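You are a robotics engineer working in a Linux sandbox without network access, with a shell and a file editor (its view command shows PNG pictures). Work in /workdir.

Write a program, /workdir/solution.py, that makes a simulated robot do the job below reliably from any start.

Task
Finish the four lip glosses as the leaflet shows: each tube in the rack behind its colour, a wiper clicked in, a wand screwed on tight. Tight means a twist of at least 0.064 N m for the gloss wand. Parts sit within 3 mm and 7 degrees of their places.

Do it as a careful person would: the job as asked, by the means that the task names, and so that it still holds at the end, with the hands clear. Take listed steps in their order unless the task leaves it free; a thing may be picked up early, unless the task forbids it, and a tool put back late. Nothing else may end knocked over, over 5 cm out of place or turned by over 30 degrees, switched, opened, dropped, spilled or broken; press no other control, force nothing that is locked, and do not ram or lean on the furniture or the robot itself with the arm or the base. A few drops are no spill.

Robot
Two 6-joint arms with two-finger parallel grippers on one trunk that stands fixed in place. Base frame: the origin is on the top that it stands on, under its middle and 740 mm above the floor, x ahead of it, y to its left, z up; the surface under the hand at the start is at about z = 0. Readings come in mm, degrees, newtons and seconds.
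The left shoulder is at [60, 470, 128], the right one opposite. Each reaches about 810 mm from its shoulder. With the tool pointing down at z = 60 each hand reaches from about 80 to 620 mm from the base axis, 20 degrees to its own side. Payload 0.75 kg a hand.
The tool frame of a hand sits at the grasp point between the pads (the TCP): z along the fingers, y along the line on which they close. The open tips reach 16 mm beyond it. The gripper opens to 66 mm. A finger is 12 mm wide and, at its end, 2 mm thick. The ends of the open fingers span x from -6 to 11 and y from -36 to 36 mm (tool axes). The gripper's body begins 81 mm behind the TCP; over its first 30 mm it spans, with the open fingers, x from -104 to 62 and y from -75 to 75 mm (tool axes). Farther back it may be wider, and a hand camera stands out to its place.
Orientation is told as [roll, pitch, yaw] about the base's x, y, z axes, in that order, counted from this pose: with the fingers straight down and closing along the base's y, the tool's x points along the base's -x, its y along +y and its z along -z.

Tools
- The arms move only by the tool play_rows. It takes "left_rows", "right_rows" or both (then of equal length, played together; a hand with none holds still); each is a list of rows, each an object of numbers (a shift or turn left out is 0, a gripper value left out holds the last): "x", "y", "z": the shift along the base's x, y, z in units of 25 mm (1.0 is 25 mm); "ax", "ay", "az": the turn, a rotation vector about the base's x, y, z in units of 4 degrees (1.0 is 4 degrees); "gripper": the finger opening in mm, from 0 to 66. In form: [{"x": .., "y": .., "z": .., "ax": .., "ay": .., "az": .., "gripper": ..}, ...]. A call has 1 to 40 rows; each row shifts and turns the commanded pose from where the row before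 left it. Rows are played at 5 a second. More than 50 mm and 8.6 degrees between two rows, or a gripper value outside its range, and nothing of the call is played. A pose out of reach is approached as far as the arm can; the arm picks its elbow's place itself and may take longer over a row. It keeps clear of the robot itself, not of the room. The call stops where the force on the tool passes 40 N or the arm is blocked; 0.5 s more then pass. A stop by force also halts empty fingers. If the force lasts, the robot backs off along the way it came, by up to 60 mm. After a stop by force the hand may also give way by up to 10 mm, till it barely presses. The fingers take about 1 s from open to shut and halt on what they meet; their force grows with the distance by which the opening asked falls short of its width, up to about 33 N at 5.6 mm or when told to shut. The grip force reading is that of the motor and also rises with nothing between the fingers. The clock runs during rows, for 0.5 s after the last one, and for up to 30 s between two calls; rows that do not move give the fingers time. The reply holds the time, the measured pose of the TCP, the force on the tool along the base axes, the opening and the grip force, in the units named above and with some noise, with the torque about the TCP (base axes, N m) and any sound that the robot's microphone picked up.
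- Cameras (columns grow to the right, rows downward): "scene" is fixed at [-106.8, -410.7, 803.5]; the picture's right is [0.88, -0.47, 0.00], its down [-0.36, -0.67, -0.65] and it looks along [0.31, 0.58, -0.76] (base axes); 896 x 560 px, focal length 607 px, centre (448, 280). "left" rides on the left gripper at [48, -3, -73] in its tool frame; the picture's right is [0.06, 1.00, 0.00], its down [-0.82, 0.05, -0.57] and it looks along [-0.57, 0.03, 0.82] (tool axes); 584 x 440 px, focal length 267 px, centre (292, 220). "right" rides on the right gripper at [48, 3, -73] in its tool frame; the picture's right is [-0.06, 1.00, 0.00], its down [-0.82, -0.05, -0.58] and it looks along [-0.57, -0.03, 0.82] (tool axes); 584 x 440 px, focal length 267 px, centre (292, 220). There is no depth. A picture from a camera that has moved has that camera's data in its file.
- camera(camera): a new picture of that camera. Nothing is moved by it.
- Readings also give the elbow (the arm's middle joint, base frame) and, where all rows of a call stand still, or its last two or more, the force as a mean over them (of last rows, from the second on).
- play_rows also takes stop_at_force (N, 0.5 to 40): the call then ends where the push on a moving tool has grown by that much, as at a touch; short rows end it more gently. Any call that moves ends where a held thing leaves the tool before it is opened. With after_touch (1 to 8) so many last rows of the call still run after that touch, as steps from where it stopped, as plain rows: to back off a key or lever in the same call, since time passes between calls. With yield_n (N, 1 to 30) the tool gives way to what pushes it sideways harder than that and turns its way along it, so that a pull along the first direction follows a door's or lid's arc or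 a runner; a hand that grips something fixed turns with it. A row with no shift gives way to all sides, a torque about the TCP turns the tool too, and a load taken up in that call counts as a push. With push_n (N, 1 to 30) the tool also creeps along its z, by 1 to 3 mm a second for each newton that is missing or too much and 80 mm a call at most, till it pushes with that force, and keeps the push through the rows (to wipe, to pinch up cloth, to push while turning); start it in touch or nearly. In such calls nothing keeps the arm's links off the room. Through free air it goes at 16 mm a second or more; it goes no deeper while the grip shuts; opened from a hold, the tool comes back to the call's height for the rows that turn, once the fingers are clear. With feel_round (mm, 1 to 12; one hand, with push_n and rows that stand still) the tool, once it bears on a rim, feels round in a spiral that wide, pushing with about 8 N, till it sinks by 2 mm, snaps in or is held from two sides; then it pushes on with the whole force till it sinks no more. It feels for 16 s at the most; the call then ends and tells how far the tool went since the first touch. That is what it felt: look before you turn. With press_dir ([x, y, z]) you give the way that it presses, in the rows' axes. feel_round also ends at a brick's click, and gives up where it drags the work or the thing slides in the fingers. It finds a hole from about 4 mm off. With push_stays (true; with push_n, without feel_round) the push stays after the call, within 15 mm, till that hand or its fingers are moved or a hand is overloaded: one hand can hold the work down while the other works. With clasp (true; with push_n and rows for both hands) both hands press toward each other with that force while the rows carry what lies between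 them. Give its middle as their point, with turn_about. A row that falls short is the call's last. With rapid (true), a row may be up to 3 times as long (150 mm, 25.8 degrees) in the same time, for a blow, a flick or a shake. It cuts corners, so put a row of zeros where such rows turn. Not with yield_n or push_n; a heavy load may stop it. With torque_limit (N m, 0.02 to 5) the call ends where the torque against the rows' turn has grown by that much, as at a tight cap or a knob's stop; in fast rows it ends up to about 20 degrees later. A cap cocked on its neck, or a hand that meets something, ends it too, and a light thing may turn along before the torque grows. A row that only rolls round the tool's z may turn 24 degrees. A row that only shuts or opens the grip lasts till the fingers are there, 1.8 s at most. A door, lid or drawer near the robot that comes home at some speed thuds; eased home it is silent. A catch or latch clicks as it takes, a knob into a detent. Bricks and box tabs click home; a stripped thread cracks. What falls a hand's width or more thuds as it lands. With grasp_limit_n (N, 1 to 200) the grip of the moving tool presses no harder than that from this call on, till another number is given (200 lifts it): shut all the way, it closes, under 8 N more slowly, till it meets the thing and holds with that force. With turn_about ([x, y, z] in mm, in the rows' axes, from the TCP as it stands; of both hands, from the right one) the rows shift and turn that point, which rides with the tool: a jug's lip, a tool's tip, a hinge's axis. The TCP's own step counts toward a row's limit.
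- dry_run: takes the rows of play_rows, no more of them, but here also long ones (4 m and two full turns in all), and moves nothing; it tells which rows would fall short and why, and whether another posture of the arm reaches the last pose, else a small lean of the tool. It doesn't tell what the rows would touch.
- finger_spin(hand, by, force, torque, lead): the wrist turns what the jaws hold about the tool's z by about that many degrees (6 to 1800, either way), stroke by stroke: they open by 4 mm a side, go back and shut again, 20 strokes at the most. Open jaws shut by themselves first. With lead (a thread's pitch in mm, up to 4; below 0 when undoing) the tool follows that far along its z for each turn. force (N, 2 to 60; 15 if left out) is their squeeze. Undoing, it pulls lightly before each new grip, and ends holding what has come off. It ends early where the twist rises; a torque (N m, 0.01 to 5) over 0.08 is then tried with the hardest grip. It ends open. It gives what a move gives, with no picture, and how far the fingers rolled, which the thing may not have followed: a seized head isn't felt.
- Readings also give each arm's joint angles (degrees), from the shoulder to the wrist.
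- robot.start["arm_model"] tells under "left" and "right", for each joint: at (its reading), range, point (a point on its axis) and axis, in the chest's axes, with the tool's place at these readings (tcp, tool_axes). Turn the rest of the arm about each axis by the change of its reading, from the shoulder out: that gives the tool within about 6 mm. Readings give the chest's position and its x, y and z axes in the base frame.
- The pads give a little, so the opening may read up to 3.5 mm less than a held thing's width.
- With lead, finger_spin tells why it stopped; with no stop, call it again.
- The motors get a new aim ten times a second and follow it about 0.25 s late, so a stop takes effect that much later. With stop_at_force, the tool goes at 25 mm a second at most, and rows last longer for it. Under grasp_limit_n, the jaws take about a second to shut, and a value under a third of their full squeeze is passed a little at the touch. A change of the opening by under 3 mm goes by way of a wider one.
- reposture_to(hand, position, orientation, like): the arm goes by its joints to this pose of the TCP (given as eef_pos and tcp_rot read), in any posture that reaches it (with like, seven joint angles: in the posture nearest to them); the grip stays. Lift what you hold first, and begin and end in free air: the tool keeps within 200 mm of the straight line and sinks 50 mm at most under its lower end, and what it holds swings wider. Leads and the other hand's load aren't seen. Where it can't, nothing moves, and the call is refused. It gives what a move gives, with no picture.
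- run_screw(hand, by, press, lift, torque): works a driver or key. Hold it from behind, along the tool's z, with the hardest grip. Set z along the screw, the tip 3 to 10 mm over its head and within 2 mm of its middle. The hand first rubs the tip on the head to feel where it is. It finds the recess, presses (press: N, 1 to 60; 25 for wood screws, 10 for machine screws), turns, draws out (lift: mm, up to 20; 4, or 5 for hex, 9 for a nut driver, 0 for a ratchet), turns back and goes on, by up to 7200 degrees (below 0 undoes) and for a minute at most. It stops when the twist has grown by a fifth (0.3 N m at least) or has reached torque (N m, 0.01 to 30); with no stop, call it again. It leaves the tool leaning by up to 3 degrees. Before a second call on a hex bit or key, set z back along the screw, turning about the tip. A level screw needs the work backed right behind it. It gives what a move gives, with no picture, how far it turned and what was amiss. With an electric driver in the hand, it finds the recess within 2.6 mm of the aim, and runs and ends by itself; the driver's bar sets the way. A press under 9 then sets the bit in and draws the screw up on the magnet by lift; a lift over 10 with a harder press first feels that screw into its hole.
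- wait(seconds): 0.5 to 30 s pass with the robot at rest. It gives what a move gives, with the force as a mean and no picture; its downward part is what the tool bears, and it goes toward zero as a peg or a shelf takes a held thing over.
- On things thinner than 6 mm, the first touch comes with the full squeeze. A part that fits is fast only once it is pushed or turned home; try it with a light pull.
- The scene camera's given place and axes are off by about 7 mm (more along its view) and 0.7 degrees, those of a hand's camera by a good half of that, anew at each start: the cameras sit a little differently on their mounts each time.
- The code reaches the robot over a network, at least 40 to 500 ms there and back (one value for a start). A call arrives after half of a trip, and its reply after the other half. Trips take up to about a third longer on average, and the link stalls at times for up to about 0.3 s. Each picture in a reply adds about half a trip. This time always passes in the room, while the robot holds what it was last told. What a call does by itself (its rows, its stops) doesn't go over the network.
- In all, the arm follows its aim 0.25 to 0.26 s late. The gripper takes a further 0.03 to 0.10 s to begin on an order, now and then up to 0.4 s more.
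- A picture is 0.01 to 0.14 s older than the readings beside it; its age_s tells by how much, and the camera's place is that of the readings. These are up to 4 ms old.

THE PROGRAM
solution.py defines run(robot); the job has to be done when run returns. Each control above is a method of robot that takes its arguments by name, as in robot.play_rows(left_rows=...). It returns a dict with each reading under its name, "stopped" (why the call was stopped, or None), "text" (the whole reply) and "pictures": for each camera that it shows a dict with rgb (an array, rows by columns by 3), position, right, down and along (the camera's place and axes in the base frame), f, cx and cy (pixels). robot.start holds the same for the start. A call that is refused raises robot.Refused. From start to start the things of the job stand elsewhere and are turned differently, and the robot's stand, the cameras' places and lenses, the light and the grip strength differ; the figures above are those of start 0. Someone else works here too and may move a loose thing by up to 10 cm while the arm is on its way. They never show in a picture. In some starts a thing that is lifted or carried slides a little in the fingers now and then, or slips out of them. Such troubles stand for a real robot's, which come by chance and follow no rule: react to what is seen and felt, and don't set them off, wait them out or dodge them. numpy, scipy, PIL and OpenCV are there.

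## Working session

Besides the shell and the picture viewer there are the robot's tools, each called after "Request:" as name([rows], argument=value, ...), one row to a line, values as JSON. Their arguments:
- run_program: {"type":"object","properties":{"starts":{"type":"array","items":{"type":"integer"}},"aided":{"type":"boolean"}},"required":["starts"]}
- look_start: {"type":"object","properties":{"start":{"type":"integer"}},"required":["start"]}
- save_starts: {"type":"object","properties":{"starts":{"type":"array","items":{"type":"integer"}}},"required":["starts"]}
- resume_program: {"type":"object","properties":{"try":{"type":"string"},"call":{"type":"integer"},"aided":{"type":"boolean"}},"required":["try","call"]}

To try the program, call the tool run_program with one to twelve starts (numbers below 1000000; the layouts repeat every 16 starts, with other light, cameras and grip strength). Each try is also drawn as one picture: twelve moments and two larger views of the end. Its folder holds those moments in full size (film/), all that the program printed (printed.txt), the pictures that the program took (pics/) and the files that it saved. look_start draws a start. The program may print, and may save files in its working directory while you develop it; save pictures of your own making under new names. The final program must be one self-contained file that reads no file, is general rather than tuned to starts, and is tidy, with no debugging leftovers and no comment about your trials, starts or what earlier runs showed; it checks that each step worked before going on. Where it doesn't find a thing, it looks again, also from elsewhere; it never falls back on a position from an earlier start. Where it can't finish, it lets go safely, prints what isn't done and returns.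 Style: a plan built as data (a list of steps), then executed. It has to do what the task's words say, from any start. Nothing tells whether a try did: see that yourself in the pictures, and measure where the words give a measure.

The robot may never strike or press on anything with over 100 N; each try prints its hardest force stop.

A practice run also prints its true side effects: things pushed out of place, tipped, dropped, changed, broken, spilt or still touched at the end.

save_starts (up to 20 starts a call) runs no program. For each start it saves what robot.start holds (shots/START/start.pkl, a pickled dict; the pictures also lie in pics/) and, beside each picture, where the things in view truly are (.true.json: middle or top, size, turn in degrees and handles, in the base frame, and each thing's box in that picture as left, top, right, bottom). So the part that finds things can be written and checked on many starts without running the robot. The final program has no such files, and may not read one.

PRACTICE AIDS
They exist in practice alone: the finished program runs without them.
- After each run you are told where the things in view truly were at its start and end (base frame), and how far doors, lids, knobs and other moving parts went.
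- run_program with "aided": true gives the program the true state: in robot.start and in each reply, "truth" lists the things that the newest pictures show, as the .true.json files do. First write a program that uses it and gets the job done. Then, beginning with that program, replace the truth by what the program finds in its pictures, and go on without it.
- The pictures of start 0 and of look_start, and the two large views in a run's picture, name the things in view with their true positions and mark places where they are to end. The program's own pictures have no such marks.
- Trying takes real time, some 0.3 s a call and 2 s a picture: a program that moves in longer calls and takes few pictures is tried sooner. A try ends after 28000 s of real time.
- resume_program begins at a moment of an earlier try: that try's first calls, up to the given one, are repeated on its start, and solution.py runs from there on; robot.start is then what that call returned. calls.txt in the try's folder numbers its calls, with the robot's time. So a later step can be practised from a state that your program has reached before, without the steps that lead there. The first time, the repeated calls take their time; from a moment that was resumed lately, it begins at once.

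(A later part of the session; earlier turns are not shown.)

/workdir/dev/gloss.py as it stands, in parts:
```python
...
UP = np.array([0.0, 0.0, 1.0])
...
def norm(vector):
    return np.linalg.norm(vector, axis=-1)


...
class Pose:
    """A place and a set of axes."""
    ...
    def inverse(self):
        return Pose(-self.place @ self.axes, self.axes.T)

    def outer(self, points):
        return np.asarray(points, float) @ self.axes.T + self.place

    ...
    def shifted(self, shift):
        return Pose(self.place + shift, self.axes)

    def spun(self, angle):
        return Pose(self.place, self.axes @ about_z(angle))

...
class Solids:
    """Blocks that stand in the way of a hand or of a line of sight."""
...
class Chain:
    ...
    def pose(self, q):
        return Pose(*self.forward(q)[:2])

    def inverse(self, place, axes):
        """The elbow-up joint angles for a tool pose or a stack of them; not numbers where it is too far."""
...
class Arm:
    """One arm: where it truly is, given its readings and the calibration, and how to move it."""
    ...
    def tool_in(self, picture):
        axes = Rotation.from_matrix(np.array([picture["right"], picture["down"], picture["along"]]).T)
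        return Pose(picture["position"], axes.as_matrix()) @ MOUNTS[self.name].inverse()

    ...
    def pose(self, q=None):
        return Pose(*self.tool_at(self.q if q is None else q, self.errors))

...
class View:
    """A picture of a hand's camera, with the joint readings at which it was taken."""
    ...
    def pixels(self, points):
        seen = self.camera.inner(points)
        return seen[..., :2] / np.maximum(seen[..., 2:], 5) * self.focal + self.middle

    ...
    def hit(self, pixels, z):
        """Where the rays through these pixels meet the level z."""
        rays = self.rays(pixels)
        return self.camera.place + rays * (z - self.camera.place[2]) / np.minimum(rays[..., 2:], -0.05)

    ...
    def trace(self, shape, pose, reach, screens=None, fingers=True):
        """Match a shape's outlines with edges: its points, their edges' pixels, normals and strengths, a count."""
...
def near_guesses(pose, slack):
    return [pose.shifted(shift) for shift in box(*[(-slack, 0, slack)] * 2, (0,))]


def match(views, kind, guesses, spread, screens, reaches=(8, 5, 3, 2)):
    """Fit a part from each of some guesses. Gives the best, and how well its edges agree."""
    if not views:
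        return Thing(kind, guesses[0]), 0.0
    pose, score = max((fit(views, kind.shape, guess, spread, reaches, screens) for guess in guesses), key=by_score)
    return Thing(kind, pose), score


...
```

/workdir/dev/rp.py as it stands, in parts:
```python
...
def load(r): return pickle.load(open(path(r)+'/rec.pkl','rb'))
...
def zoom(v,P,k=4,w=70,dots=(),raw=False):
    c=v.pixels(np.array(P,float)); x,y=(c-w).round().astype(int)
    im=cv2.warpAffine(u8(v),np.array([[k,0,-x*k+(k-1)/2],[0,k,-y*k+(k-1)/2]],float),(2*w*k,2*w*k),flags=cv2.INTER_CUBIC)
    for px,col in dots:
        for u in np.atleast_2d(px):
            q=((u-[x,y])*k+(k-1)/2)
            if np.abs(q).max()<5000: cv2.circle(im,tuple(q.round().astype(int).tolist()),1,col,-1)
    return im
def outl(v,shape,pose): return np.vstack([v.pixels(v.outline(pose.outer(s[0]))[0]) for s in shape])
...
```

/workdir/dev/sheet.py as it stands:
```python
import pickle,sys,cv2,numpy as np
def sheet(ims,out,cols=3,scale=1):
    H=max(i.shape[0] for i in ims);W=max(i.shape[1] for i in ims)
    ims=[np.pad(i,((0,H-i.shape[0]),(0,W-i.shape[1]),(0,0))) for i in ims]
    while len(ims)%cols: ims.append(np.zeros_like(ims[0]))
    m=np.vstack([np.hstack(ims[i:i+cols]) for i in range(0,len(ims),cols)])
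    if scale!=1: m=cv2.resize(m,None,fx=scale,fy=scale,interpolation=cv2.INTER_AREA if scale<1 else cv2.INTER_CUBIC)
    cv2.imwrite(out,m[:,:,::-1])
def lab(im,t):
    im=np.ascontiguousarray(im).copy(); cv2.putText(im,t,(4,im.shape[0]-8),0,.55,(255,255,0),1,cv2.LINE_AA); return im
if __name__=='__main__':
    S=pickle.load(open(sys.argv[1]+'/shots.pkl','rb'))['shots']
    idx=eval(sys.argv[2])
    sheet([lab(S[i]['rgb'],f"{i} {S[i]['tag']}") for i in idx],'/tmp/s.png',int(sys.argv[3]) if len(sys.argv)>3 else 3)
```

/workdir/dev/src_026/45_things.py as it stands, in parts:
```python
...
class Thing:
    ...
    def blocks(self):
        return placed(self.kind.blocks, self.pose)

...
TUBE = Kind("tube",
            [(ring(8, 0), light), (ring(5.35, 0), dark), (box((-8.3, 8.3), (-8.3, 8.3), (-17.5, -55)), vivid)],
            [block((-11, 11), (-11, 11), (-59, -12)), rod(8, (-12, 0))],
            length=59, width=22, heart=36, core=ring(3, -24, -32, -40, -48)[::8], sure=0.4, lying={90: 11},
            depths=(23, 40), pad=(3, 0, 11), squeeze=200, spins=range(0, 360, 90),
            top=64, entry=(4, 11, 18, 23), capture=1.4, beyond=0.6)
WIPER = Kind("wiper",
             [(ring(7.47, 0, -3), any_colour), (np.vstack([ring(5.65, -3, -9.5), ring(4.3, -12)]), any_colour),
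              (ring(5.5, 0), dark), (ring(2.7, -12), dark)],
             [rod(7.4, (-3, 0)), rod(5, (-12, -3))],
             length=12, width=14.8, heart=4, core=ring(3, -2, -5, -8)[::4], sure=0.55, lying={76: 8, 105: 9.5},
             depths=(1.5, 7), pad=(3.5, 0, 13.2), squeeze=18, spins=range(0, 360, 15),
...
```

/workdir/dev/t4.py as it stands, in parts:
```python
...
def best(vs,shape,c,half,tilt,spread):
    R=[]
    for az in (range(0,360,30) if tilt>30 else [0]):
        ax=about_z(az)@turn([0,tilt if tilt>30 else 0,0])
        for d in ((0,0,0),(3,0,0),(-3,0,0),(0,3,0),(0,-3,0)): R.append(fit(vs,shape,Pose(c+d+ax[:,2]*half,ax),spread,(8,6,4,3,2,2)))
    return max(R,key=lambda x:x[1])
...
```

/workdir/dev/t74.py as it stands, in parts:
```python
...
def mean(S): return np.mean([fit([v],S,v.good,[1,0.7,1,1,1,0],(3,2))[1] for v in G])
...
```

Request:
run_program(starts=[160,161,162,163,164,165,166,167,168,169,170,171])

```text
start 160: the program ran to its end; ended at 1257 s after 643 calls; force stops 0; side effects: none; picture: runs/026_start160/film.png
truly, at the start (base frame, mm): filling rack middle [306.0, 134.0, 14.0], turned -59.0 degrees; pink gloss tube middle [331.0, 363.0, 35.0], turned -86.0 degrees; orange gloss tube middle [324.0, 471.0, 35.0], turned -86.0 degrees; red gloss tube middle [335.0, 310.0, 35.0], turned -86.0 degrees; purple gloss tube middle [328.0, 417.0, 35.0], turned -86.0 degrees; white wiper middle [224.0, 465.0, 21.0], turned 94.0 degrees; gloss wand middle [270.0, -27.0, 39.0], turned 114.0 degrees; white wiper middle [228.0, 411.0, 21.0], turned 94.0 degrees; gloss wand middle [278.0, -120.0, 52.0], turned 93.0 degrees; white wiper middle [231.0, 357.0, 21.0], turned 94.0 degrees; gloss wand middle [281.0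, -174.0, 52.0], turned 93.0 degrees; white wiper middle [235.0, 303.0, 21.0], turned 94.0 degrees; gloss wand middle [269.0, -258.0, 18.0], turned -99.0 degrees; wand tray middle [299.0, -146.0, 28.0], turned -87.0 degrees; tube tray middle [285.0, 387.0, 11.0], turned -86.0 degrees; gloss leaflet middle [547.0, 159.0, 133.0], turned -91.0 degrees
truly, at the end (base frame, mm): filling rack middle [306.0, 134.0, 14.0], turned -59.0 degrees; pink gloss tube middle [273.0, 205.0, 35.0], turned -61.0 degrees; orange gloss tube middle [300.0, 161.0, 35.0], turned -61.0 degrees; red gloss tube middle [327.0, 117.0, 35.0], turned -151.0 degrees; purple gloss tube middle [354.0, 72.0, 35.0], turned -151.0 degrees; gloss wand middle [273.0, 205.0, 52.0], turned 143.0 degrees; gloss wand middle [327.0, 117.0, 52.0], turned 118.0 degrees; gloss wand middle [354.0, 72.0, 52.0], turned 29.0 degrees; gloss wand middle [300.0, 161.0, 52.0], turned -131.0 degrees; tube tray middle [283.0, 388.0, 11.0], turned -86.0 degrees; wand tray middle [299.0, -146.0, 28.0], turned -87.0 degrees
All four glosses are finished.

start 161: the program ran to its end; ended at 1706 s after 810 calls; force stops 0; side effects: none; picture: runs/026_start161/film.png
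truly, at the start (base frame, mm): filling rack middle [197.0, 55.0, 14.0], turned 28.0 degrees; pink gloss tube middle [298.0, 315.0, 35.0], turned -96.0 degrees; orange gloss tube middle [309.0, 422.0, 35.0], turned -96.0 degrees; red gloss tube middle [293.0, 261.0, 35.0], turned -96.0 degrees; purple gloss tube middle [304.0, 369.0, 35.0], turned -96.0 degrees; white wiper middle [193.0, 414.0, 11.0], turned -6.0 degrees; gloss wand middle [159.0, -29.0, 12.0], turned -86.0 degrees; white wiper middle [204.0, 378.0, 21.0], turned 84.0 degrees; gloss wand middle [225.0, -168.0, 52.0], turned 90.0 degrees; white wiper middle [199.0, 325.0, 21.0], turned 84.0 degrees; gloss wand middle [225.0, -222.0, 52.0], turned 90.0 degrees; white wiper middle [175.0, 253.0, 11.0], turned -46.0 degrees; gloss wand middle [225.0, -276.0, 52.0], turned 90.0 degrees; tube tray middle [256.0, 346.0, 11.0], turned -96.0 degrees; gloss leaflet middle [522.0, 67.0, 133.0], turned -89.0 degrees; wand tray middle [245.0, -195.0, 28.0], turned -90.0 degrees
truly, at the end (base frame, mm): filling rack middle [197.0, 55.0, 14.0], turned 28.0 degrees; pink gloss tube middle [124.0, 27.0, 35.0], turned -65.0 degrees; orange gloss tube middle [170.0, 51.0, 35.0], turned -155.0 degrees; red gloss tube middle [216.0, 75.0, 35.0], turned -155.0 degrees; purple gloss tube middle [262.0, 99.0, 35.0], turned -155.0 degrees; gloss wand middle [124.0, 27.0, 52.0], turned 145.0 degrees; gloss wand middle [170.0, 51.0, 52.0], turned 84.0 degrees; gloss wand middle [216.0, 75.0, 52.0], turned 83.0 degrees; gloss wand middle [262.0, 99.0, 52.0], turned -21.0 degrees; tube tray middle [255.0, 347.0, 11.0], turned -96.0 degrees; wand tray middle [245.0, -195.0, 28.0], turned -90.0 degrees
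All four glosses are finished.

start 162: the program ran to its end; ended at 1343 s after 645 calls; force stops 0; side effects: none; picture: runs/026_start162/film.png
truly, at the start (base frame, mm): filling rack middle [255.0, 47.0, 14.0], turned 152.0 degrees; pink gloss tube middle [344.0, 248.0, 35.0], turned -92.0 degrees; orange gloss tube middle [347.0, 356.0, 35.0], turned -92.0 degrees; red gloss tube middle [342.0, 194.0, 35.0], turned -92.0 degrees; purple gloss tube middle [345.0, 302.0, 35.0], turned -92.0 degrees; white wiper middle [247.0, 359.0, 21.0], turned 88.0 degrees; gloss wand middle [287.0, -164.0, 52.0], turned 83.0 degrees; white wiper middle [245.0, 305.0, 21.0], turned 88.0 degrees; gloss wand middle [281.0, -218.0, 52.0], turned 83.0 degrees; white wiper middle [244.0, 251.0, 21.0], turned 88.0 degrees; gloss wand middle [274.0, -271.0, 52.0], turned 83.0 degrees; white wiper middle [242.0, 197.0, 21.0], turned 88.0 degrees; gloss wand middle [260.0, -358.0, 51.0], turned 145.0 degrees; tube tray middle [300.0, 276.0, 11.0], turned -92.0 degrees; wand tray middle [297.0, -247.0, 28.0], turned -97.0 degrees; gloss leaflet middle [561.0, 13.0, 133.0], turned -86.0 degrees
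truly, at the end (base frame, mm): filling rack middle [255.0, 47.0, 14.0], turned 152.0 degrees; pink gloss tube middle [320.0, 3.0, 35.0], turned -120.0 degrees; orange gloss tube middle [274.0, 27.0, 35.0], turned -121.0 degrees; red gloss tube middle [228.0, 51.0, 35.0], turned -121.0 degrees; purple gloss tube middle [182.0, 75.0, 35.0], turned -121.0 degrees; gloss wand middle [182.0, 75.0, 52.0], turned 86.0 degrees; gloss wand middle [274.0, 27.0, 52.0], turned 90.0 degrees; gloss wand middle [228.0, 51.0, 52.0], turned 105.0 degrees; gloss wand middle [320.0, 3.0, 52.0], turned -66.0 degrees; tube tray middle [298.0, 277.0, 11.0], turned -92.0 degrees; wand tray middle [297.0, -247.0, 28.0], turned -97.0 degrees
All four glosses are finished.

start 163: the program ran to its end; ended at 1255 s after 605 calls; force stops 0; side effects: none; picture: runs/026_start163/film.png
truly, at the start (base frame, mm): filling rack middle [297.0, 11.0, 14.0], turned 56.0 degrees; pink gloss tube middle [329.0, 247.0, 35.0], turned -94.0 degrees; orange gloss tube middle [337.0, 355.0, 35.0], turned -94.0 degrees; red gloss tube middle [325.0, 193.0, 35.0], turned -94.0 degrees; purple gloss tube middle [333.0, 301.0, 35.0], turned -94.0 degrees; gloss wand middle [275.0, -164.0, 52.0], turned 90.0 degrees; white wiper middle [233.0, 309.0, 21.0], turned 86.0 degrees; gloss wand middle [275.0, -218.0, 52.0], turned 90.0 degrees; white wiper middle [229.0, 255.0, 21.0], turned 86.0 degrees; gloss wand middle [275.0, -272.0, 52.0], turned 90.0 degrees; white wiper middle [225.0, 201.0, 21.0], turned 86.0 degrees; gloss wand middle [322.0, -381.0, 12.0], turned 92.0 degrees; wand tray middle [295.0, -245.0, 28.0], turned -90.0 degrees; gloss leaflet middle [559.0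, 17.0, 133.0], turned -90.0 degrees; tube tray middle [286.0, 277.0, 11.0], turned -94.0 degrees
truly, at the end (base frame, mm): filling rack middle [297.0, 12.0, 14.0], turned 56.0 degrees; pink gloss tube middle [245.0, -47.0, 35.0], turned -37.0 degrees; red gloss tube middle [304.0, 38.0, 35.0], turned -126.0 degrees; purple gloss tube middle [334.0, 81.0, 35.0], turned -127.0 degrees; gloss wand middle [275.0, -4.0, 52.0], turned 98.0 degrees; gloss wand middle [304.0, 38.0, 52.0], turned 84.0 degrees; gloss wand middle [334.0, 81.0, 52.0], turned 8.0 degrees; gloss wand middle [245.0, -47.0, 52.0], turned 2.0 degrees; tube tray middle [285.0, 278.0, 11.0], turned -95.0 degrees; wand tray middle [295.0, -245.0, 28.0], turned -90.0 degrees
All four glosses are finished.

start 164: the program ran to its end; ended at 1407 s after 632 calls; force stops 0; side effects: none; picture: runs/026_start164/film.png
truly, at the start (base frame, mm): filling rack middle [353.0, 129.0, 14.0], turned 161.0 degrees; pink gloss tube middle [392.0, 387.0, 35.0], turned -89.0 degrees; orange gloss tube middle [390.0, 495.0, 35.0], turned -89.0 degrees; red gloss tube middle [393.0, 333.0, 35.0], turned -89.0 degrees; purple gloss tube middle [391.0, 441.0, 35.0], turned -89.0 degrees; white wiper middle [290.0, 493.0, 21.0], turned 91.0 degrees; gloss wand middle [294.0, -84.0, 17.0], turned 121.0 degrees; white wiper middle [291.0, 439.0, 21.0], turned 91.0 degrees; gloss wand middle [286.0, -142.0, 52.0], turned 100.0 degrees; white wiper middle [292.0, 385.0, 21.0], turned 91.0 degrees; gloss wand middle [295.0, -195.0, 52.0], turned 100.0 degrees; white wiper middle [293.0, 331.0, 21.0], turned 91.0 degrees; gloss wand middle [305.0, -249.0, 52.0], turned 100.0 degrees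; wand tray middle [310.0, -165.0, 28.0], turned -80.0 degrees; tube tray middle [346.0, 413.0, 11.0], turned -89.0 degrees; gloss leaflet middle [612.0, 117.0, 133.0], turned -89.0 degrees
truly, at the end (base frame, mm): filling rack middle [353.0, 128.0, 14.0], turned 161.0 degrees; pink gloss tube middle [424.0, 95.0, 35.0], turned -111.0 degrees; orange gloss tube middle [375.0, 112.0, 35.0], turned 158.0 degrees; red gloss tube middle [325.0, 128.0, 35.0], turned -111.0 degrees; purple gloss tube middle [276.0, 145.0, 35.0], turned -111.0 degrees; gloss wand middle [424.0, 95.0, 52.0], turned -6.0 degrees; gloss wand middle [375.0, 112.0, 52.0], turned 128.0 degrees; gloss wand middle [325.0, 128.0, 52.0], turned -171.0 degrees; gloss wand middle [276.0, 145.0, 52.0], turned -155.0 degrees; tube tray middle [345.0, 413.0, 11.0], turned -89.0 degrees; wand tray middle [311.0, -165.0, 28.0], turned -80.0 degrees
All four glosses are finished.

start 165: the program ran to its end; ended at 1301 s after 661 calls; force stops 0; side effects: none; picture: runs/026_start165/film.png
truly, at the start (base frame, mm): filling rack middle [214.0, -14.0, 14.0], turned -20.0 degrees; pink gloss tube middle [386.0, 226.0, 35.0], turned -93.0 degrees; orange gloss tube middle [392.0, 334.0, 35.0], turned -93.0 degrees; red gloss tube middle [384.0, 172.0, 35.0], turned -93.0 degrees; purple gloss tube middle [389.0, 280.0, 35.0], turned -93.0 degrees; white wiper middle [292.0, 339.0, 21.0], turned 87.0 degrees; gloss wand middle [336.0, -144.0, 12.0], turned -8.0 degrees; white wiper middle [289.0, 285.0, 21.0], turned 87.0 degrees; gloss wand middle [329.0, -263.0, 52.0], turned 88.0 degrees; white wiper middle [286.0, 231.0, 21.0], turned 87.0 degrees; gloss wand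 middle [327.0, -317.0, 52.0], turned 88.0 degrees; white wiper middle [284.0, 177.0, 21.0], turned 87.0 degrees; gloss wand middle [324.0, -371.0, 52.0], turned 88.0 degrees; wand tray middle [348.0, -291.0, 28.0], turned -92.0 degrees; tube tray middle [343.0, 255.0, 11.0], turned -93.0 degrees; gloss leaflet middle [600.0, -83.0, 133.0], turned -92.0 degrees
truly, at the end (base frame, mm): filling rack middle [215.0, -13.0, 14.0], turned -20.0 degrees; pink gloss tube middle [144.0, 22.0, 35.0], turned -112.0 degrees; orange gloss tube middle [193.0, 4.0, 35.0], turned -113.0 degrees; red gloss tube middle [242.0, -13.0, 35.0], turned -112.0 degrees; purple gloss tube middle [291.0, -31.0, 35.0], turned -113.0 degrees; gloss wand middle [144.0, 22.0, 52.0], turned -48.0 degrees; gloss wand middle [193.0, 4.0, 52.0], turned -158.0 degrees; gloss wand middle [242.0, -13.0, 52.0], turned 38.0 degrees; gloss wand middle [291.0, -31.0, 52.0], turned 55.0 degrees; wand tray middle [348.0, -291.0, 28.0], turned -92.0 degrees; tube tray middle [342.0, 256.0, 11.0], turned -93.0 degrees
All four glosses are finished.

start 166: the program ran to its end; ended at 1301 s after 693 calls; force stops 0; side effects: none; picture: runs/026_start166/film.png
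truly, at the start (base frame, mm): filling rack middle [291.0, 97.0, 14.0], turned -90.0 degrees; pink gloss tube middle [326.0, 369.0, 35.0], turned -88.0 degrees; orange gloss tube middle [323.0, 477.0, 35.0], turned -88.0 degrees; red gloss tube middle [327.0, 315.0, 35.0], turned -88.0 degrees; purple gloss tube middle [324.0, 423.0, 35.0], turned -88.0 degrees; white wiper middle [223.0, 474.0, 21.0], turned 92.0 degrees; gloss wand middle [267.0, -62.0, 52.0], turned 90.0 degrees; white wiper middle [224.0, 420.0, 21.0], turned 92.0 degrees; gloss wand middle [267.0, -116.0, 52.0], turned 90.0 degrees; white wiper middle [226.0, 366.0, 21.0], turned 92.0 degrees; gloss wand middle [267.0, -170.0, 52.0], turned 90.0 degrees; white wiper middle [227.0, 312.0, 21.0], turned 92.0 degrees; gloss wand middle [321.0, -303.0, 12.0], turned 108.0 degrees; wand tray middle [287.0, -143.0, 28.0], turned -90.0 degrees; gloss leaflet middle [524.0, 96.0, 133.0], turned -90.0 degrees; tube tray middle [280.0, 395.0, 11.0], turned -88.0 degrees
truly, at the end (base frame, mm): filling rack middle [291.0, 96.0, 14.0], turned -90.0 degrees; pink gloss tube middle [300.0, 174.0, 35.0], turned -93.0 degrees; orange gloss tube middle [300.0, 122.0, 35.0], turned 178.0 degrees; red gloss tube middle [300.0, 70.0, 35.0], turned -93.0 degrees; purple gloss tube middle [300.0, 18.0, 35.0], turned 177.0 degrees; gloss wand middle [300.0, 122.0, 52.0], turned 58.0 degrees; gloss wand middle [300.0, 70.0, 52.0], turned 102.0 degrees; gloss wand middle [300.0, 18.0, 52.0], turned 102.0 degrees; gloss wand middle [300.0, 174.0, 52.0], turned 61.0 degrees; tube tray middle [278.0, 395.0, 11.0], turned -89.0 degrees; wand tray middle [287.0, -143.0, 28.0], turned -90.0 degrees
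All four glosses are finished.

start 167: the program ran to its end; ended at 1274 s after 687 calls; force stops 0; side effects: none; picture: runs/026_start167/film.png
truly, at the start (base frame, mm): filling rack middle [269.0, 8.0, 14.0], turned -92.0 degrees; pink gloss tube middle [346.0, 289.0, 35.0], turned -83.0 degrees; orange gloss tube middle [333.0, 396.0, 35.0], turned -83.0 degrees; red gloss tube middle [353.0, 235.0, 35.0], turned -83.0 degrees; purple gloss tube middle [339.0, 343.0, 35.0], turned -83.0 degrees; white wiper middle [236.0, 410.0, 12.0], turned 16.0 degrees; gloss wand middle [270.0, -185.0, 52.0], turned 87.0 degrees; white wiper middle [240.0, 330.0, 21.0], turned 97.0 degrees; gloss wand middle [255.0, -242.0, 17.0], turned 88.0 degrees; white wiper middle [247.0, 277.0, 21.0], turned 97.0 degrees; gloss wand middle [265.0, -293.0, 52.0], turned 87.0 degrees; white wiper middle [253.0, 223.0, 21.0], turned 97.0 degrees; gloss wand middle [262.0, -347.0, 52.0], turned 87.0 degrees; wand tray middle [286.0, -267.0, 28.0], turned -93.0 degrees; tube tray middle [298.0, 310.0, 11.0], turned -83.0 degrees; gloss leaflet middle [570.0, -86.0, 133.0], turned -92.0 degrees
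truly, at the end (base frame, mm): filling rack middle [269.0, 8.0, 14.0], turned -92.0 degrees; pink gloss tube middle [281.0, 85.0, 35.0], turned -94.0 degrees; orange gloss tube middle [279.0, 33.0, 35.0], turned -95.0 degrees; red gloss tube middle [278.0, -19.0, 35.0], turned -94.0 degrees; purple gloss tube middle [276.0, -70.0, 35.0], turned 85.0 degrees; gloss wand middle [279.0, 33.0, 52.0], turned 101.0 degrees; gloss wand middle [281.0, 85.0, 52.0], turned 112.0 degrees; gloss wand middle [278.0, -19.0, 52.0], turned 131.0 degrees; gloss wand middle [276.0, -70.0, 52.0], turned 145.0 degrees; tube tray middle [298.0, 310.0, 11.0], turned -83.0 degrees; wand tray middle [286.0, -267.0, 28.0], turned -93.0 degrees
All four glosses are finished.

start 168: the program ran to its end; ended at 1315 s after 663 calls; force stops 0; side effects: none; picture: runs/026_start168/film.png
truly, at the start (base frame, mm): filling rack middle [230.0, 72.0, 14.0], turned -26.0 degrees; pink gloss tube middle [333.0, 301.0, 35.0], turned -92.0 degrees; orange gloss tube middle [336.0, 409.0, 35.0], turned -92.0 degrees; red gloss tube middle [331.0, 247.0, 35.0], turned -92.0 degrees; purple gloss tube middle [334.0, 355.0, 35.0], turned -92.0 degrees; white wiper middle [236.0, 413.0, 21.0], turned 88.0 degrees; gloss wand middle [264.0, -136.0, 52.0], turned 88.0 degrees; white wiper middle [235.0, 359.0, 21.0], turned 88.0 degrees; gloss wand middle [262.0, -190.0, 52.0], turned 88.0 degrees; white wiper middle [251.0, 296.0, 11.0], turned 3.0 degrees; gloss wand middle [260.0, -244.0, 52.0], turned 88.0 degrees; white wiper middle [231.0, 251.0, 21.0], turned 88.0 degrees; gloss wand middle [258.0, -298.0, 52.0], turned 88.0 degrees; wand tray middle [281.0,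 -218.0, 28.0], turned -92.0 degrees; tube tray middle [289.0, 330.0, 11.0], turned -92.0 degrees; gloss leaflet middle [557.0, 57.0, 133.0], turned -94.0 degrees
truly, at the end (base frame, mm): filling rack middle [230.0, 71.0, 14.0], turned -26.0 degrees; pink gloss tube middle [163.0, 114.0, 35.0], turned -119.0 degrees; orange gloss tube middle [210.0, 91.0, 35.0], turned -118.0 degrees; red gloss tube middle [257.0, 68.0, 35.0], turned -119.0 degrees; purple gloss tube middle [303.0, 45.0, 35.0], turned -119.0 degrees; gloss wand middle [163.0, 114.0, 52.0], turned 106.0 degrees; gloss wand middle [210.0, 91.0, 52.0], turned 105.0 degrees; gloss wand middle [257.0, 68.0, 52.0], turned 120.0 degrees; gloss wand middle [303.0, 45.0, 52.0], turned 107.0 degrees; tube tray middle [288.0, 330.0, 11.0], turned -92.0 degrees; wand tray middle [281.0, -217.0, 28.0], turned -92.0 degrees
All four glosses are finished.

start 169: the program ran to its end; ended at 1335 s after 649 calls; force stops 0; side effects: none; picture: runs/026_start169/film.png
truly, at the start (base frame, mm): filling rack middle [275.0, -29.0, 14.0], turned -114.0 degrees; pink gloss tube middle [336.0, 235.0, 35.0], turned -89.0 degrees; orange gloss tube middle [334.0, 343.0, 35.0], turned -89.0 degrees; red gloss tube middle [337.0, 181.0, 35.0], turned -89.0 degrees; purple gloss tube middle [335.0, 289.0, 35.0], turned -89.0 degrees; white wiper middle [234.0, 340.0, 21.0], turned 91.0 degrees; gloss wand middle [258.0, -232.0, 52.0], turned 91.0 degrees; white wiper middle [235.0, 286.0, 21.0], turned 91.0 degrees; gloss wand middle [259.0, -286.0, 52.0], turned 91.0 degrees; white wiper middle [218.0, 252.0, 11.0], turned -114.0 degrees; gloss wand middle [260.0, -340.0, 52.0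], turned 91.0 degrees; white wiper middle [237.0, 178.0, 21.0], turned 91.0 degrees; gloss wand middle [261.0, -394.0, 52.0], turned 91.0 degrees; wand tray middle [279.0, -313.0, 28.0], turned -89.0 degrees; gloss leaflet middle [548.0, -126.0, 133.0], turned -90.0 degrees; tube tray middle [290.0, 261.0, 11.0], turned -89.0 degrees
truly, at the end (base frame, mm): filling rack middle [275.0, -29.0, 14.0], turned -114.0 degrees; pink gloss tube middle [315.0, 39.0, 35.0], turned -117.0 degrees; orange gloss tube middle [294.0, -8.0, 35.0], turned -117.0 degrees; red gloss tube middle [272.0, -56.0, 35.0], turned -25.0 degrees; purple gloss tube middle [251.0, -104.0, 35.0], turned 154.0 degrees; gloss wand middle [315.0, 39.0, 52.0], turned 93.0 degrees; gloss wand middle [294.0, -8.0, 52.0], turned 108.0 degrees; gloss wand middle [272.0, -56.0, 52.0], turned 125.0 degrees; gloss wand middle [251.0, -104.0, 52.0], turned 139.0 degrees; wand tray middle [279.0, -313.0, 28.0], turned -89.0 degrees; tube tray middle [290.0, 261.0, 11.0], turned -89.0 degrees
All four glosses are finished.

start 170: the program ran to its end; ended at 1284 s after 703 calls; force stops 0; side effects: none; picture: runs/026_start170/film.png
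truly, at the start (base frame, mm): filling rack middle [263.0, 45.0, 14.0], turned 22.0 degrees; pink gloss tube middle [332.0, 253.0, 35.0], turned -87.0 degrees; orange gloss tube middle [327.0, 361.0, 35.0], turned -87.0 degrees; red gloss tube middle [334.0, 199.0, 35.0], turned -87.0 degrees; purple gloss tube middle [330.0, 307.0, 35.0], turned -87.0 degrees; white wiper middle [227.0, 356.0, 21.0], turned 93.0 degrees; gloss wand middle [312.0, -84.0, 12.0], turned -87.0 degrees; white wiper middle [230.0, 302.0, 21.0], turned 93.0 degrees; gloss wand middle [246.0, -246.0, 52.0], turned 77.0 degrees; white wiper middle [232.0, 248.0, 21.0], turned 93.0 degrees; gloss wand middle [234.0, -299.0, 52.0], turned 77.0 degrees; white wiper middle [234.0, 195.0, 21.0], turned 93.0 degrees; gloss wand middle [221.0, -352.0, 52.0], turned 77.0 degrees; tube tray middle [286.0, 278.0, 11.0], turned -87.0 degrees; gloss leaflet middle [536.0, -100.0, 133.0], turned -85.0 degrees; wand tray middle [260.0, -277.0, 28.0], turned -103.0 degrees
truly, at the end (base frame, mm): filling rack middle [263.0, 44.0, 14.0], turned 22.0 degrees; pink gloss tube middle [187.0, 24.0, 35.0], turned -71.0 degrees; orange gloss tube middle [235.0, 43.0, 35.0], turned -71.0 degrees; red gloss tube middle [284.0, 62.0, 35.0], turned -161.0 degrees; purple gloss tube middle [332.0, 82.0, 35.0], turned -161.0 degrees; gloss wand middle [235.0, 43.0, 52.0], turned 46.0 degrees; gloss wand middle [187.0, 24.0, 52.0], turned 93.0 degrees; gloss wand middle [284.0, 62.0, 52.0], turned -41.0 degrees; gloss wand middle [332.0, 82.0, 52.0], turned -28.0 degrees; wand tray middle [260.0, -277.0, 28.0], turned -103.0 degrees; tube tray middle [285.0, 279.0, 11.0], turned -88.0 degrees
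All four glosses are finished.

start 171: the program ran to its end; ended at 2146 s after 1058 calls; force stops 0; side effects: none; picture: runs/026_start171/film.png
truly, at the start (base frame, mm): filling rack middle [273.0, 5.0, 14.0], turned 63.0 degrees; pink gloss tube middle [350.0, 240.0, 35.0], turned -86.0 degrees; orange gloss tube middle [343.0, 348.0, 35.0], turned -86.0 degrees; red gloss tube middle [353.0, 186.0, 35.0], turned -86.0 degrees; purple gloss tube middle [347.0, 294.0, 35.0], turned -86.0 degrees; white wiper middle [226.0, 360.0, 11.0], turned -135.0 degrees; gloss wand middle [275.0, -164.0, 52.0], turned 90.0 degrees; white wiper middle [247.0, 288.0, 21.0], turned 94.0 degrees; gloss wand middle [275.0, -218.0, 52.0], turned 90.0 degrees; white wiper middle [250.0, 234.0, 21.0], turned 94.0 degrees; gloss wand middle [275.0, -272.0, 52.0], turned 90.0 degrees; white wiper middle [254.0, 180.0, 21.0], turned 94.0 degrees; gloss wand middle [223.0, -376.0, 12.0], turned -77.0 degrees; wand tray middle [295.0, -245.0, 28.0], turned -90.0 degrees; tube tray middle [303.0, 264.0, 11.0], turned -86.0 degrees; gloss leaflet middle [562.0, 20.0, 133.0], turned -89.0 degrees
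truly, at the end (base frame, mm): filling rack middle [274.0, 6.0, 14.0], turned 62.0 degrees; pink gloss tube middle [230.0, -59.0, 35.0], turned -121.0 degrees; orange gloss tube middle [254.0, -13.0, 35.0], turned -120.0 degrees; red gloss tube middle [278.0, 33.0, 35.0], turned -121.0 degrees; purple gloss tube middle [302.0, 79.0, 35.0], turned -120.0 degrees; gloss wand middle [278.0, 33.0, 52.0], turned 103.0 degrees; gloss wand middle [254.0, -13.0, 52.0], turned 105.0 degrees; gloss wand middle [302.0, 79.0, 52.0], turned 106.0 degrees; gloss wand middle [230.0, -59.0, 52.0], turned 31.0 degrees; tube tray middle [303.0, 264.0, 11.0], turned -86.0 degrees; wand tray middle [295.0, -245.0, 28.0], turned -90.0 degrees
purple, set a wand in the tube: the purple seat does not show from close by
purple, set a wand in the tube: the purple seat does not show from close by
purple, set a wand in the tube: the purple seat does not show from close by
purple, set a wand in the tube: the purple seat does not show from close by
All four glosses are finished.
```

View /workdir/runs/026_start171/film.png

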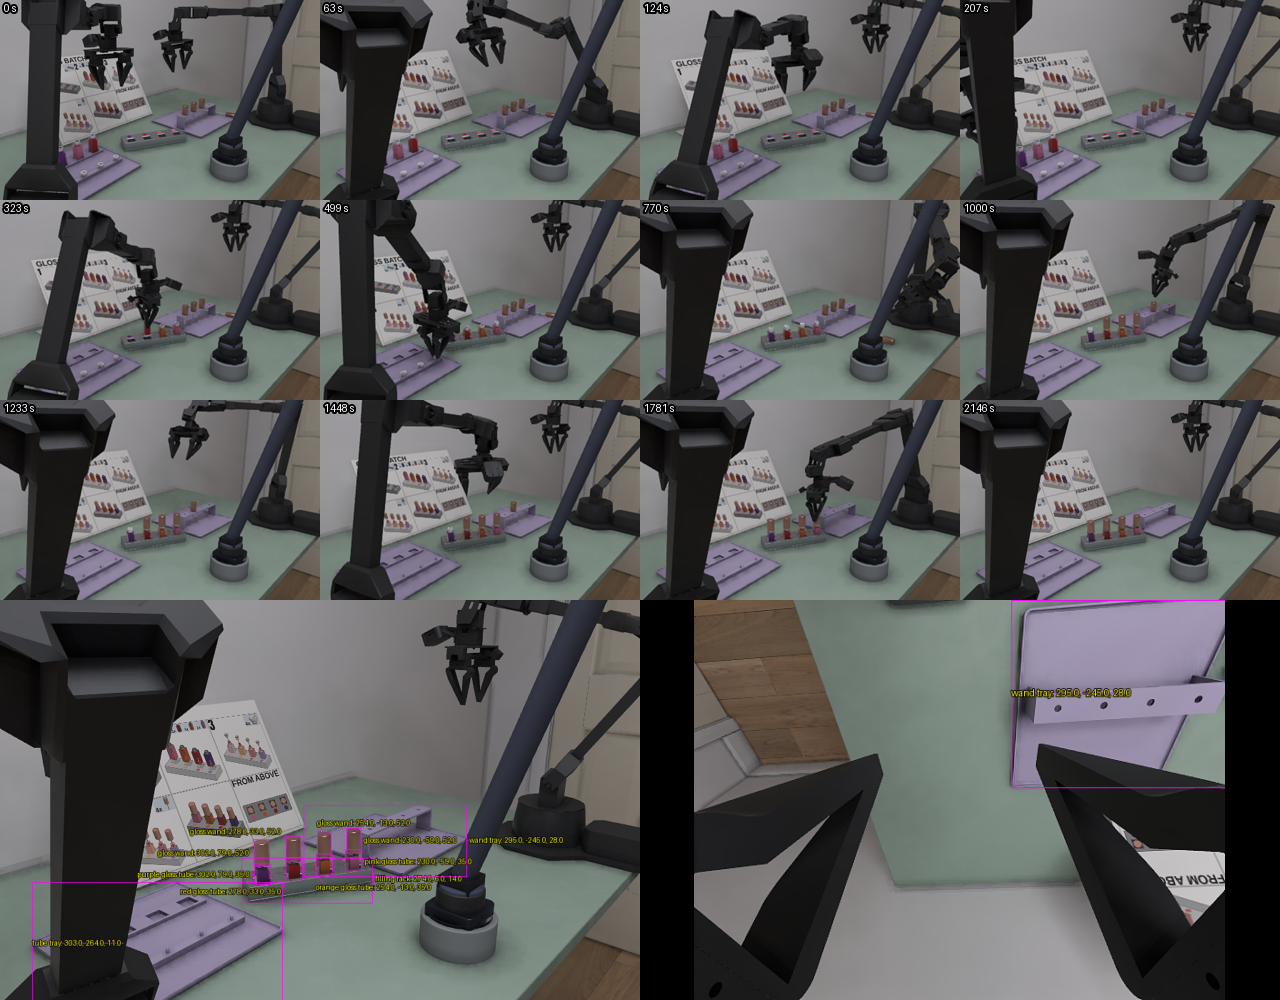

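```bash
cd /workdir/runs/026_start171; ls; ls pics | wc -l; ls pics | tail -5; cat printed.txt; sed -n 1,5p calls.txt | cut -c1-250; cat /workdir/dev/mp.py; cat pics/$(ls pics | tail -2 | head -1) | head -c 900
```

```text
calls.txt
film
film.png
pics
printed.txt
solution.py
480
964_right.png
984_right.json
984_right.png
986_right.json
986_right.png
purple, set a wand in the tube: the purple seat does not show from close by
purple, set a wand in the tube: the purple seat does not show from close by
purple, set a wand in the tube: the purple seat does not show from close by
purple, set a wand in the tube: the purple seat does not show from close by
All four glosses are finished.
1 2.9 s play_rows
2 8.0 s play_rows
3 8.2 s camera
4 10.8 s play_rows
5 11.0 s camera
"""python mp.py run cols scale n,n,n  montage of a run's pictures"""
import sys,glob,cv2,numpy as np
r,cols,k=sys.argv[1],int(sys.argv[2]),float(sys.argv[3]); ims=[]
for n in sys.argv[4].split(','):
    f=glob.glob(f'/workdir/runs/{r}/pics/{int(n):03d}_*.png')[0]
    im=cv2.resize(cv2.imread(f),None,fx=k,fy=k,interpolation=cv2.INTER_AREA if k<1 else cv2.INTER_CUBIC)
    cv2.putText(im,f.split('/')[-1][:-4],(4,14),0,.5,(0,255,255),1); ims.append(im)
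while len(ims)%cols: ims.append(0*ims[0])
cv2.imwrite('/tmp/s.png',np.vstack([np.hstack(ims[i:i+cols]) for i in range(0,len(ims),cols)]))
{"position": [288.9, -38.2, 214.0], "right": [0.3792, -0.925, -0.0252], "down": [-0.7282, -0.3151, 0.6088], "along": [-0.571, -0.2125, -0.7929], "f": 267.1, "cx": 292.0, "cy": 220.0, "age_s": 0.043}
```

```bash
cd /workdir/runs/026_start171; awk '$2>930 && $2<1760 && $4=="camera"{printf "%s(%d) ", $1,$2}' calls.txt; echo; ls pics | grep png | tr '\n' ' ' | tail -c 2500
```

```text
501(932) 516(954) 518(956) 520(959) 522(961) 524(964) 526(966) 529(972) 550(1007) 552(1010) 554(1016) 556(1020) 558(1024) 560(1028) 562(1031) 564(1036) 567(1045) 569(1047) 571(1054) 573(1057) 575(1062) 577(1066) 579(1069) 581(1073) 583(1079) 585(1086) 588(1097) 590(1105) 592(1107) 602(1124) 604(1126) 606(1129) 608(1131) 610(1134) 612(1137) 614(1140) 617(1146) 638(1181) 640(1184) 642(1190) 644(1194) 646(1198) 648(1203) 650(1208) 652(1212) 655(1220) 657(1223) 659(1230) 661(1233) 663(1237) 665(1243) 667(1247) 669(1251) 671(1257) 673(1263) 676(1275) 678(1282) 680(1284) 688(1298) 690(1301) 692(1303) 694(1306) 696(1308) 698(1311) 700(1313) 703(1319) 717(1345) 719(1348) 721(1355) 723(1358) 725(1363) 727(1366) 729(1369) 731(1374) 734(1383) 736(1386) 738(1392) 740(1396) 742(1400) 744(1404) 746(1407) 748(1412) 750(1416) 752(1421) 754(1428) 756(1434) 760(1449) 762(1454) 764(1458) 766(1465) 769(1478) 771(1484) 774(1496) 776(1504) 778(1505) 786(1519) 788(1522) 790(1524) 792(1527) 794(1529) 796(1531) 798(1533) 801(1539) 814(1564) 816(1567) 818(1574) 820(1577) 822(1582) 824(1586) 826(1590) 828(1594) 831(1603) 833(1606) 835(1613) 837(1616) 839(1621) 841(1625) 843(1629) 845(1633) 847(1638) 849(1645) 852(1656) 854(1664) 856(1665) 864(1680) 866(1682) 868(1684) 870(1686) 886(1709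) 903(1733) 
230_left.png 232_left.png 244_left.png 246_left.png 266_left.png 270_right.png 278_left.png 280_left.png 288_left.png 290_left.png 309_left.png 311_left.png 319_left.png 321_left.png 330_left.png 332_left.png 350_left.png 352_left.png 361_left.png 363_left.png 370_left.png 372_left.png 381_left.png 397_left.png 399_left.png 401_left.png 403_left.png 415_right.png 417_right.png 425_right.png 438_right.png 440_right.png 442_right.png 445_right.png 447_right.png 454_right.png 456_right.png 470_right.png 472_right.png 474_right.png 486_right.png 488_right.png 501_right.png 503_right.png 505_right.png 513_right.png 515_right.png 529_right.png 531_right.png 533_right.png 548_right.png 550_right.png 566_right.png 568_right.png 570_right.png 572_right.png 574_right.png 576_right.png 579_right.png 601_left.png 603_left.png 605_left.png 607_left.png 609_left.png 611_left.png 613_left.png 615_left.png 618_right.png 620_right.png 623_right.png 625_right.png 627_right.png 629_right.png 631_right.png 633_right.png 635_right.png 637_right.png 640_right.png 642_right.png 644_right.png 655_right.png 657_right.png 659_right.png 661_right.png 663_right.png 665_right.png 667_right.png 670_right.png 692_left.png 694_left.png 696_left.png 698_left.png 700_left.png 702_left.png 704_left.png 706_left.png 709_right.png 711_right.png 713_right.png 716_right.png 718_right.png 720_right.png 722_right.png 724_right.png 726_right.png 728_right.png 731_right.png 733_right.png 735_right.png 744_right.png 746_right.png 748_right.png 750_right.png 752_right.png 754_right.png 756_right.png 759_right.png 773_left.png 775_left.png 777_left.png 779_left.png 781_left.png 783_left.png 786_left.png 788_left.png 791_right.png 793_right.png 795_right.png 797_right.png 799_right.png 801_right.png 803_right.png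 805_right.png 807_right.png 809_right.png 811_right.png 813_right.png 818_left.png 820_left.png 822_left.png 824_left.png 827_right.png 829_right.png 832_right.png 834_right.png 836_right.png 844_right.png 846_right.png 848_right.png 851_right.png 853_right.png 855_right.png 857_right.png 860_right.png 873_left.png 875_left.png 877_left.png 879_left.png 881_left.png 883_left.png 885_left.png 887_left.png 890_right.png 893_right.png 895_right.png 897_right.png 899_right.png 901_right.png 903_right.png 905_right.png 907_right.png 909_right.png 912_right.png 914_right.png 916_right.png 924_right.png 926_right.png 928_right.png 930_right.png 947_right.png 964_right.png 984_right.png 986_right.png 
```

```bash
cd /workdir/dev; python mp.py 026_start171 3 1 550,566,568,570,572,574,576,579,657
```

```text
(no output)
```

View /tmp/s.png

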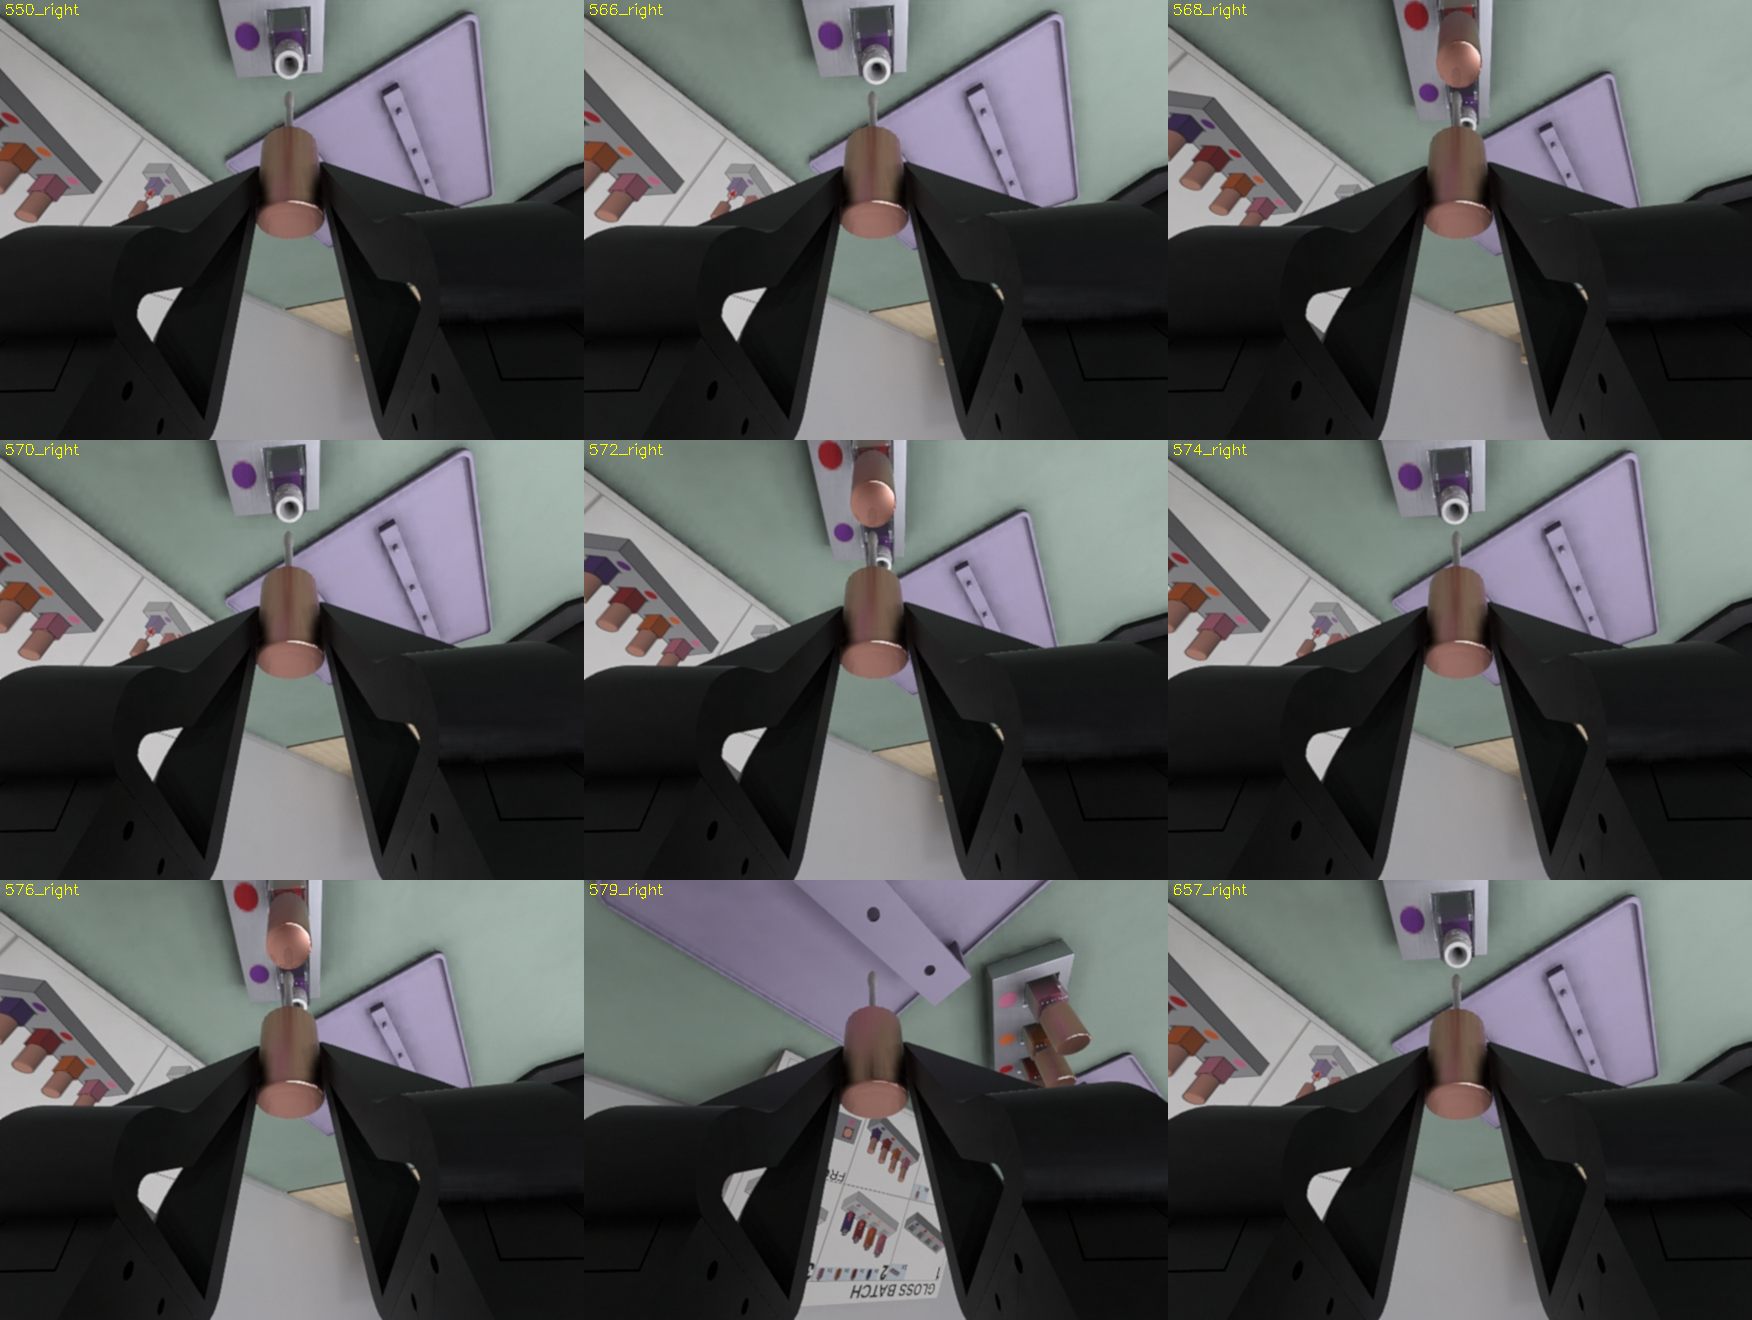

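```bash
cd /workdir/dev; export OMP_NUM_THREADS=1; diff <(grep -n -A6 '^WIPER' src_022/45_things.py) <(grep -n -A6 '^WIPER' ../src/45_things.py); ls ../shots | head; cat > pv.py <<'EOF'
"""views from a run's saved pictures (no calibration)"""
import json,glob,pickle
from rp import *
START=pickle.load(open(sorted(glob.glob('/workdir/shots/*/start.pkl'))[0],'rb'))
class R: start=START
def arms(): return {h:Arm(R,h) for h in('left','right')}
def pic(run,n):
    f=glob.glob(f'/workdir/runs/{run}/pics/{n:03d}_*.png')[0]; p=json.load(open(f[:-3]+'json')); p['rgb']=cv2.imread(f)[...,::-1].copy(); return f[:-4].split('_')[-1],p
def pview(A,run,n,width=66):
    h,p=pic(run,n); a=A[h]; a.width=width; t=a.tool_in(p); v=View(a,a.chain.inverse(t.place-a.picture_bias,t.axes),p); v.n=n; return v
def warm(A,run):
    for f in sorted(glob.glob(f'/workdir/runs/{run}/pics/*.png'))[3:60]:
        if 'scene' not in f: pview(A,run,int(f.split('/')[-1].split('_')[0]))
EOF
cat > t84.py <<'EOF'
from pv import *
A=arms(); run='026_start171'; warm(A,run); ims=[]
for n,px in ((550,(289,64)),(566,(292,69)),(570,(289,67)),(574,(287,70)),(657,(289,73))):
    v=pview(A,run,n,21); best=[]
    for z in (60,64,68.5,72,76,80):
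        g=Pose(v.hit(np.array(px,float),z)); 
        tube=Thing(TUBE,g.shifted(-UP*4.5).spun(62))
        scr=Solids(tube.blocks())
        f,s=match([v],WIPER,near_guesses(g,2.5),[2,2,.5,1,1,0],scr,(5,3,2)); best.append((s,z,f))
    print(n,[(z,round(s,2)) for s,z,f in best]); s,z,f=max(best,key=by_cost)
    t=v.trace(WIPER.shape,f.pose,2,Solids(Thing(TUBE,f.pose.shifted(-UP*4.5).spun(62)).blocks())); m=norm(v.pixels(f.pose.outer(t[0]))-t[1])
    print('  count',t[4],'found',len(m),'miss',np.percentile(m,[25,50,75]),'strength',t[3].mean())
    ims.append(zoom(v,f.pose.place,8,22,[(outl(v,WIPER.shape,f.pose),(0,0,255)),(t[1],(255,0,0))]))
cv2.imwrite('/tmp/s.png',np.hstack(ims)[...,::-1])
EOF
timeout 300 python t84.py
```

```text
1,7c1,7
< 80:WIPER = Kind("wiper",
< 81-             [(ring(7.47, 0, -3), any_colour), (np.vstack([ring(5.65, -3, -9.5), ring(4.3, -12)]), any_colour),
< 82-              (ring(5.5, 0), dark)],
< 83-             [rod(7.4, (-3, 0)), rod(5, (-12, -3))],
< 84-             length=12, width=14.8, heart=4, core=ring(3, -2, -5, -8)[::4], sure=0.55, lying={76: 8, 105: 9.5},
< 85-             depths=(1.5, 7), pad=(3.5, 0, 13.2), squeeze=18, spins=range(0, 360, 15),
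< 86-             top=68.5, entry=(3, 5.5, 8), capture=1.5, beyond=-0.6)
---
> 84:WIPER = Kind("wiper",
> 85-             [(ring(7.47, 0, -3), any_colour), (np.vstack([ring(5.65, -3, -9.5), ring(4.3, -12)]), any_colour),
> 86-              (ring(5.5, 0), dark), (ring(2.7, -12), dark)],
> 87-             [rod(7.4, (-3, 0)), rod(5, (-12, -3))],
> 88-             length=12, width=14.8, heart=4, core=ring(3, -2, -5, -8)[::4], sure=0.55, lying={76: 8, 105: 9.5},
> 89-             depths=(1.5, 7), pad=(3.5, 0, 13.2), squeeze=18, spins=range(0, 360, 15),
> 90-             top=68.5, entry=(3, 5.5, 8), capture=1.5, beyond=-0.6)
0
1
10
11
12
13
14
15
2
3
550 [(60, np.float64(0.8)), (64, np.float64(0.83)), (68.5, np.float64(0.78)), (72, np.float64(0.73)), (76, np.float64(0.67)), (80, np.float64(0.62))]
  count 51 found 49 miss [0.11 0.2  0.52] strength 1.0
566 [(60, np.float64(0.85)), (64, np.float64(0.85)), (68.5, np.float64(0.78)), (72, np.float64(0.71)), (76, np.float64(0.65)), (80, np.float64(0.59))]
  count 49 found 49 miss [0.19 0.29 0.58] strength 1.0
570 [(60, np.float64(0.83)), (64, np.float64(0.82)), (68.5, np.float64(0.77)), (72, np.float64(0.74)), (76, np.float64(0.68)), (80, np.float64(0.63))]
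  count 47 found 47 miss [0.2  0.3  0.61] strength 1.0
574 [(60, np.float64(0.86)), (64, np.float64(0.84)), (68.5, np.float64(0.77)), (72, np.float64(0.72)), (76, np.float64(0.66)), (80, np.float64(0.62))]
  count 47 found 47 miss [0.13 0.29 0.59] strength 1.0
657 [(60, np.float64(0.86)), (64, np.float64(0.85)), (68.5, np.float64(0.79)), (72, np.float64(0.73)), (76, np.float64(0.67)), (80, np.float64(0.62))]
  count 47 found 46 miss [0.2  0.28 0.48] strength 1.0
```

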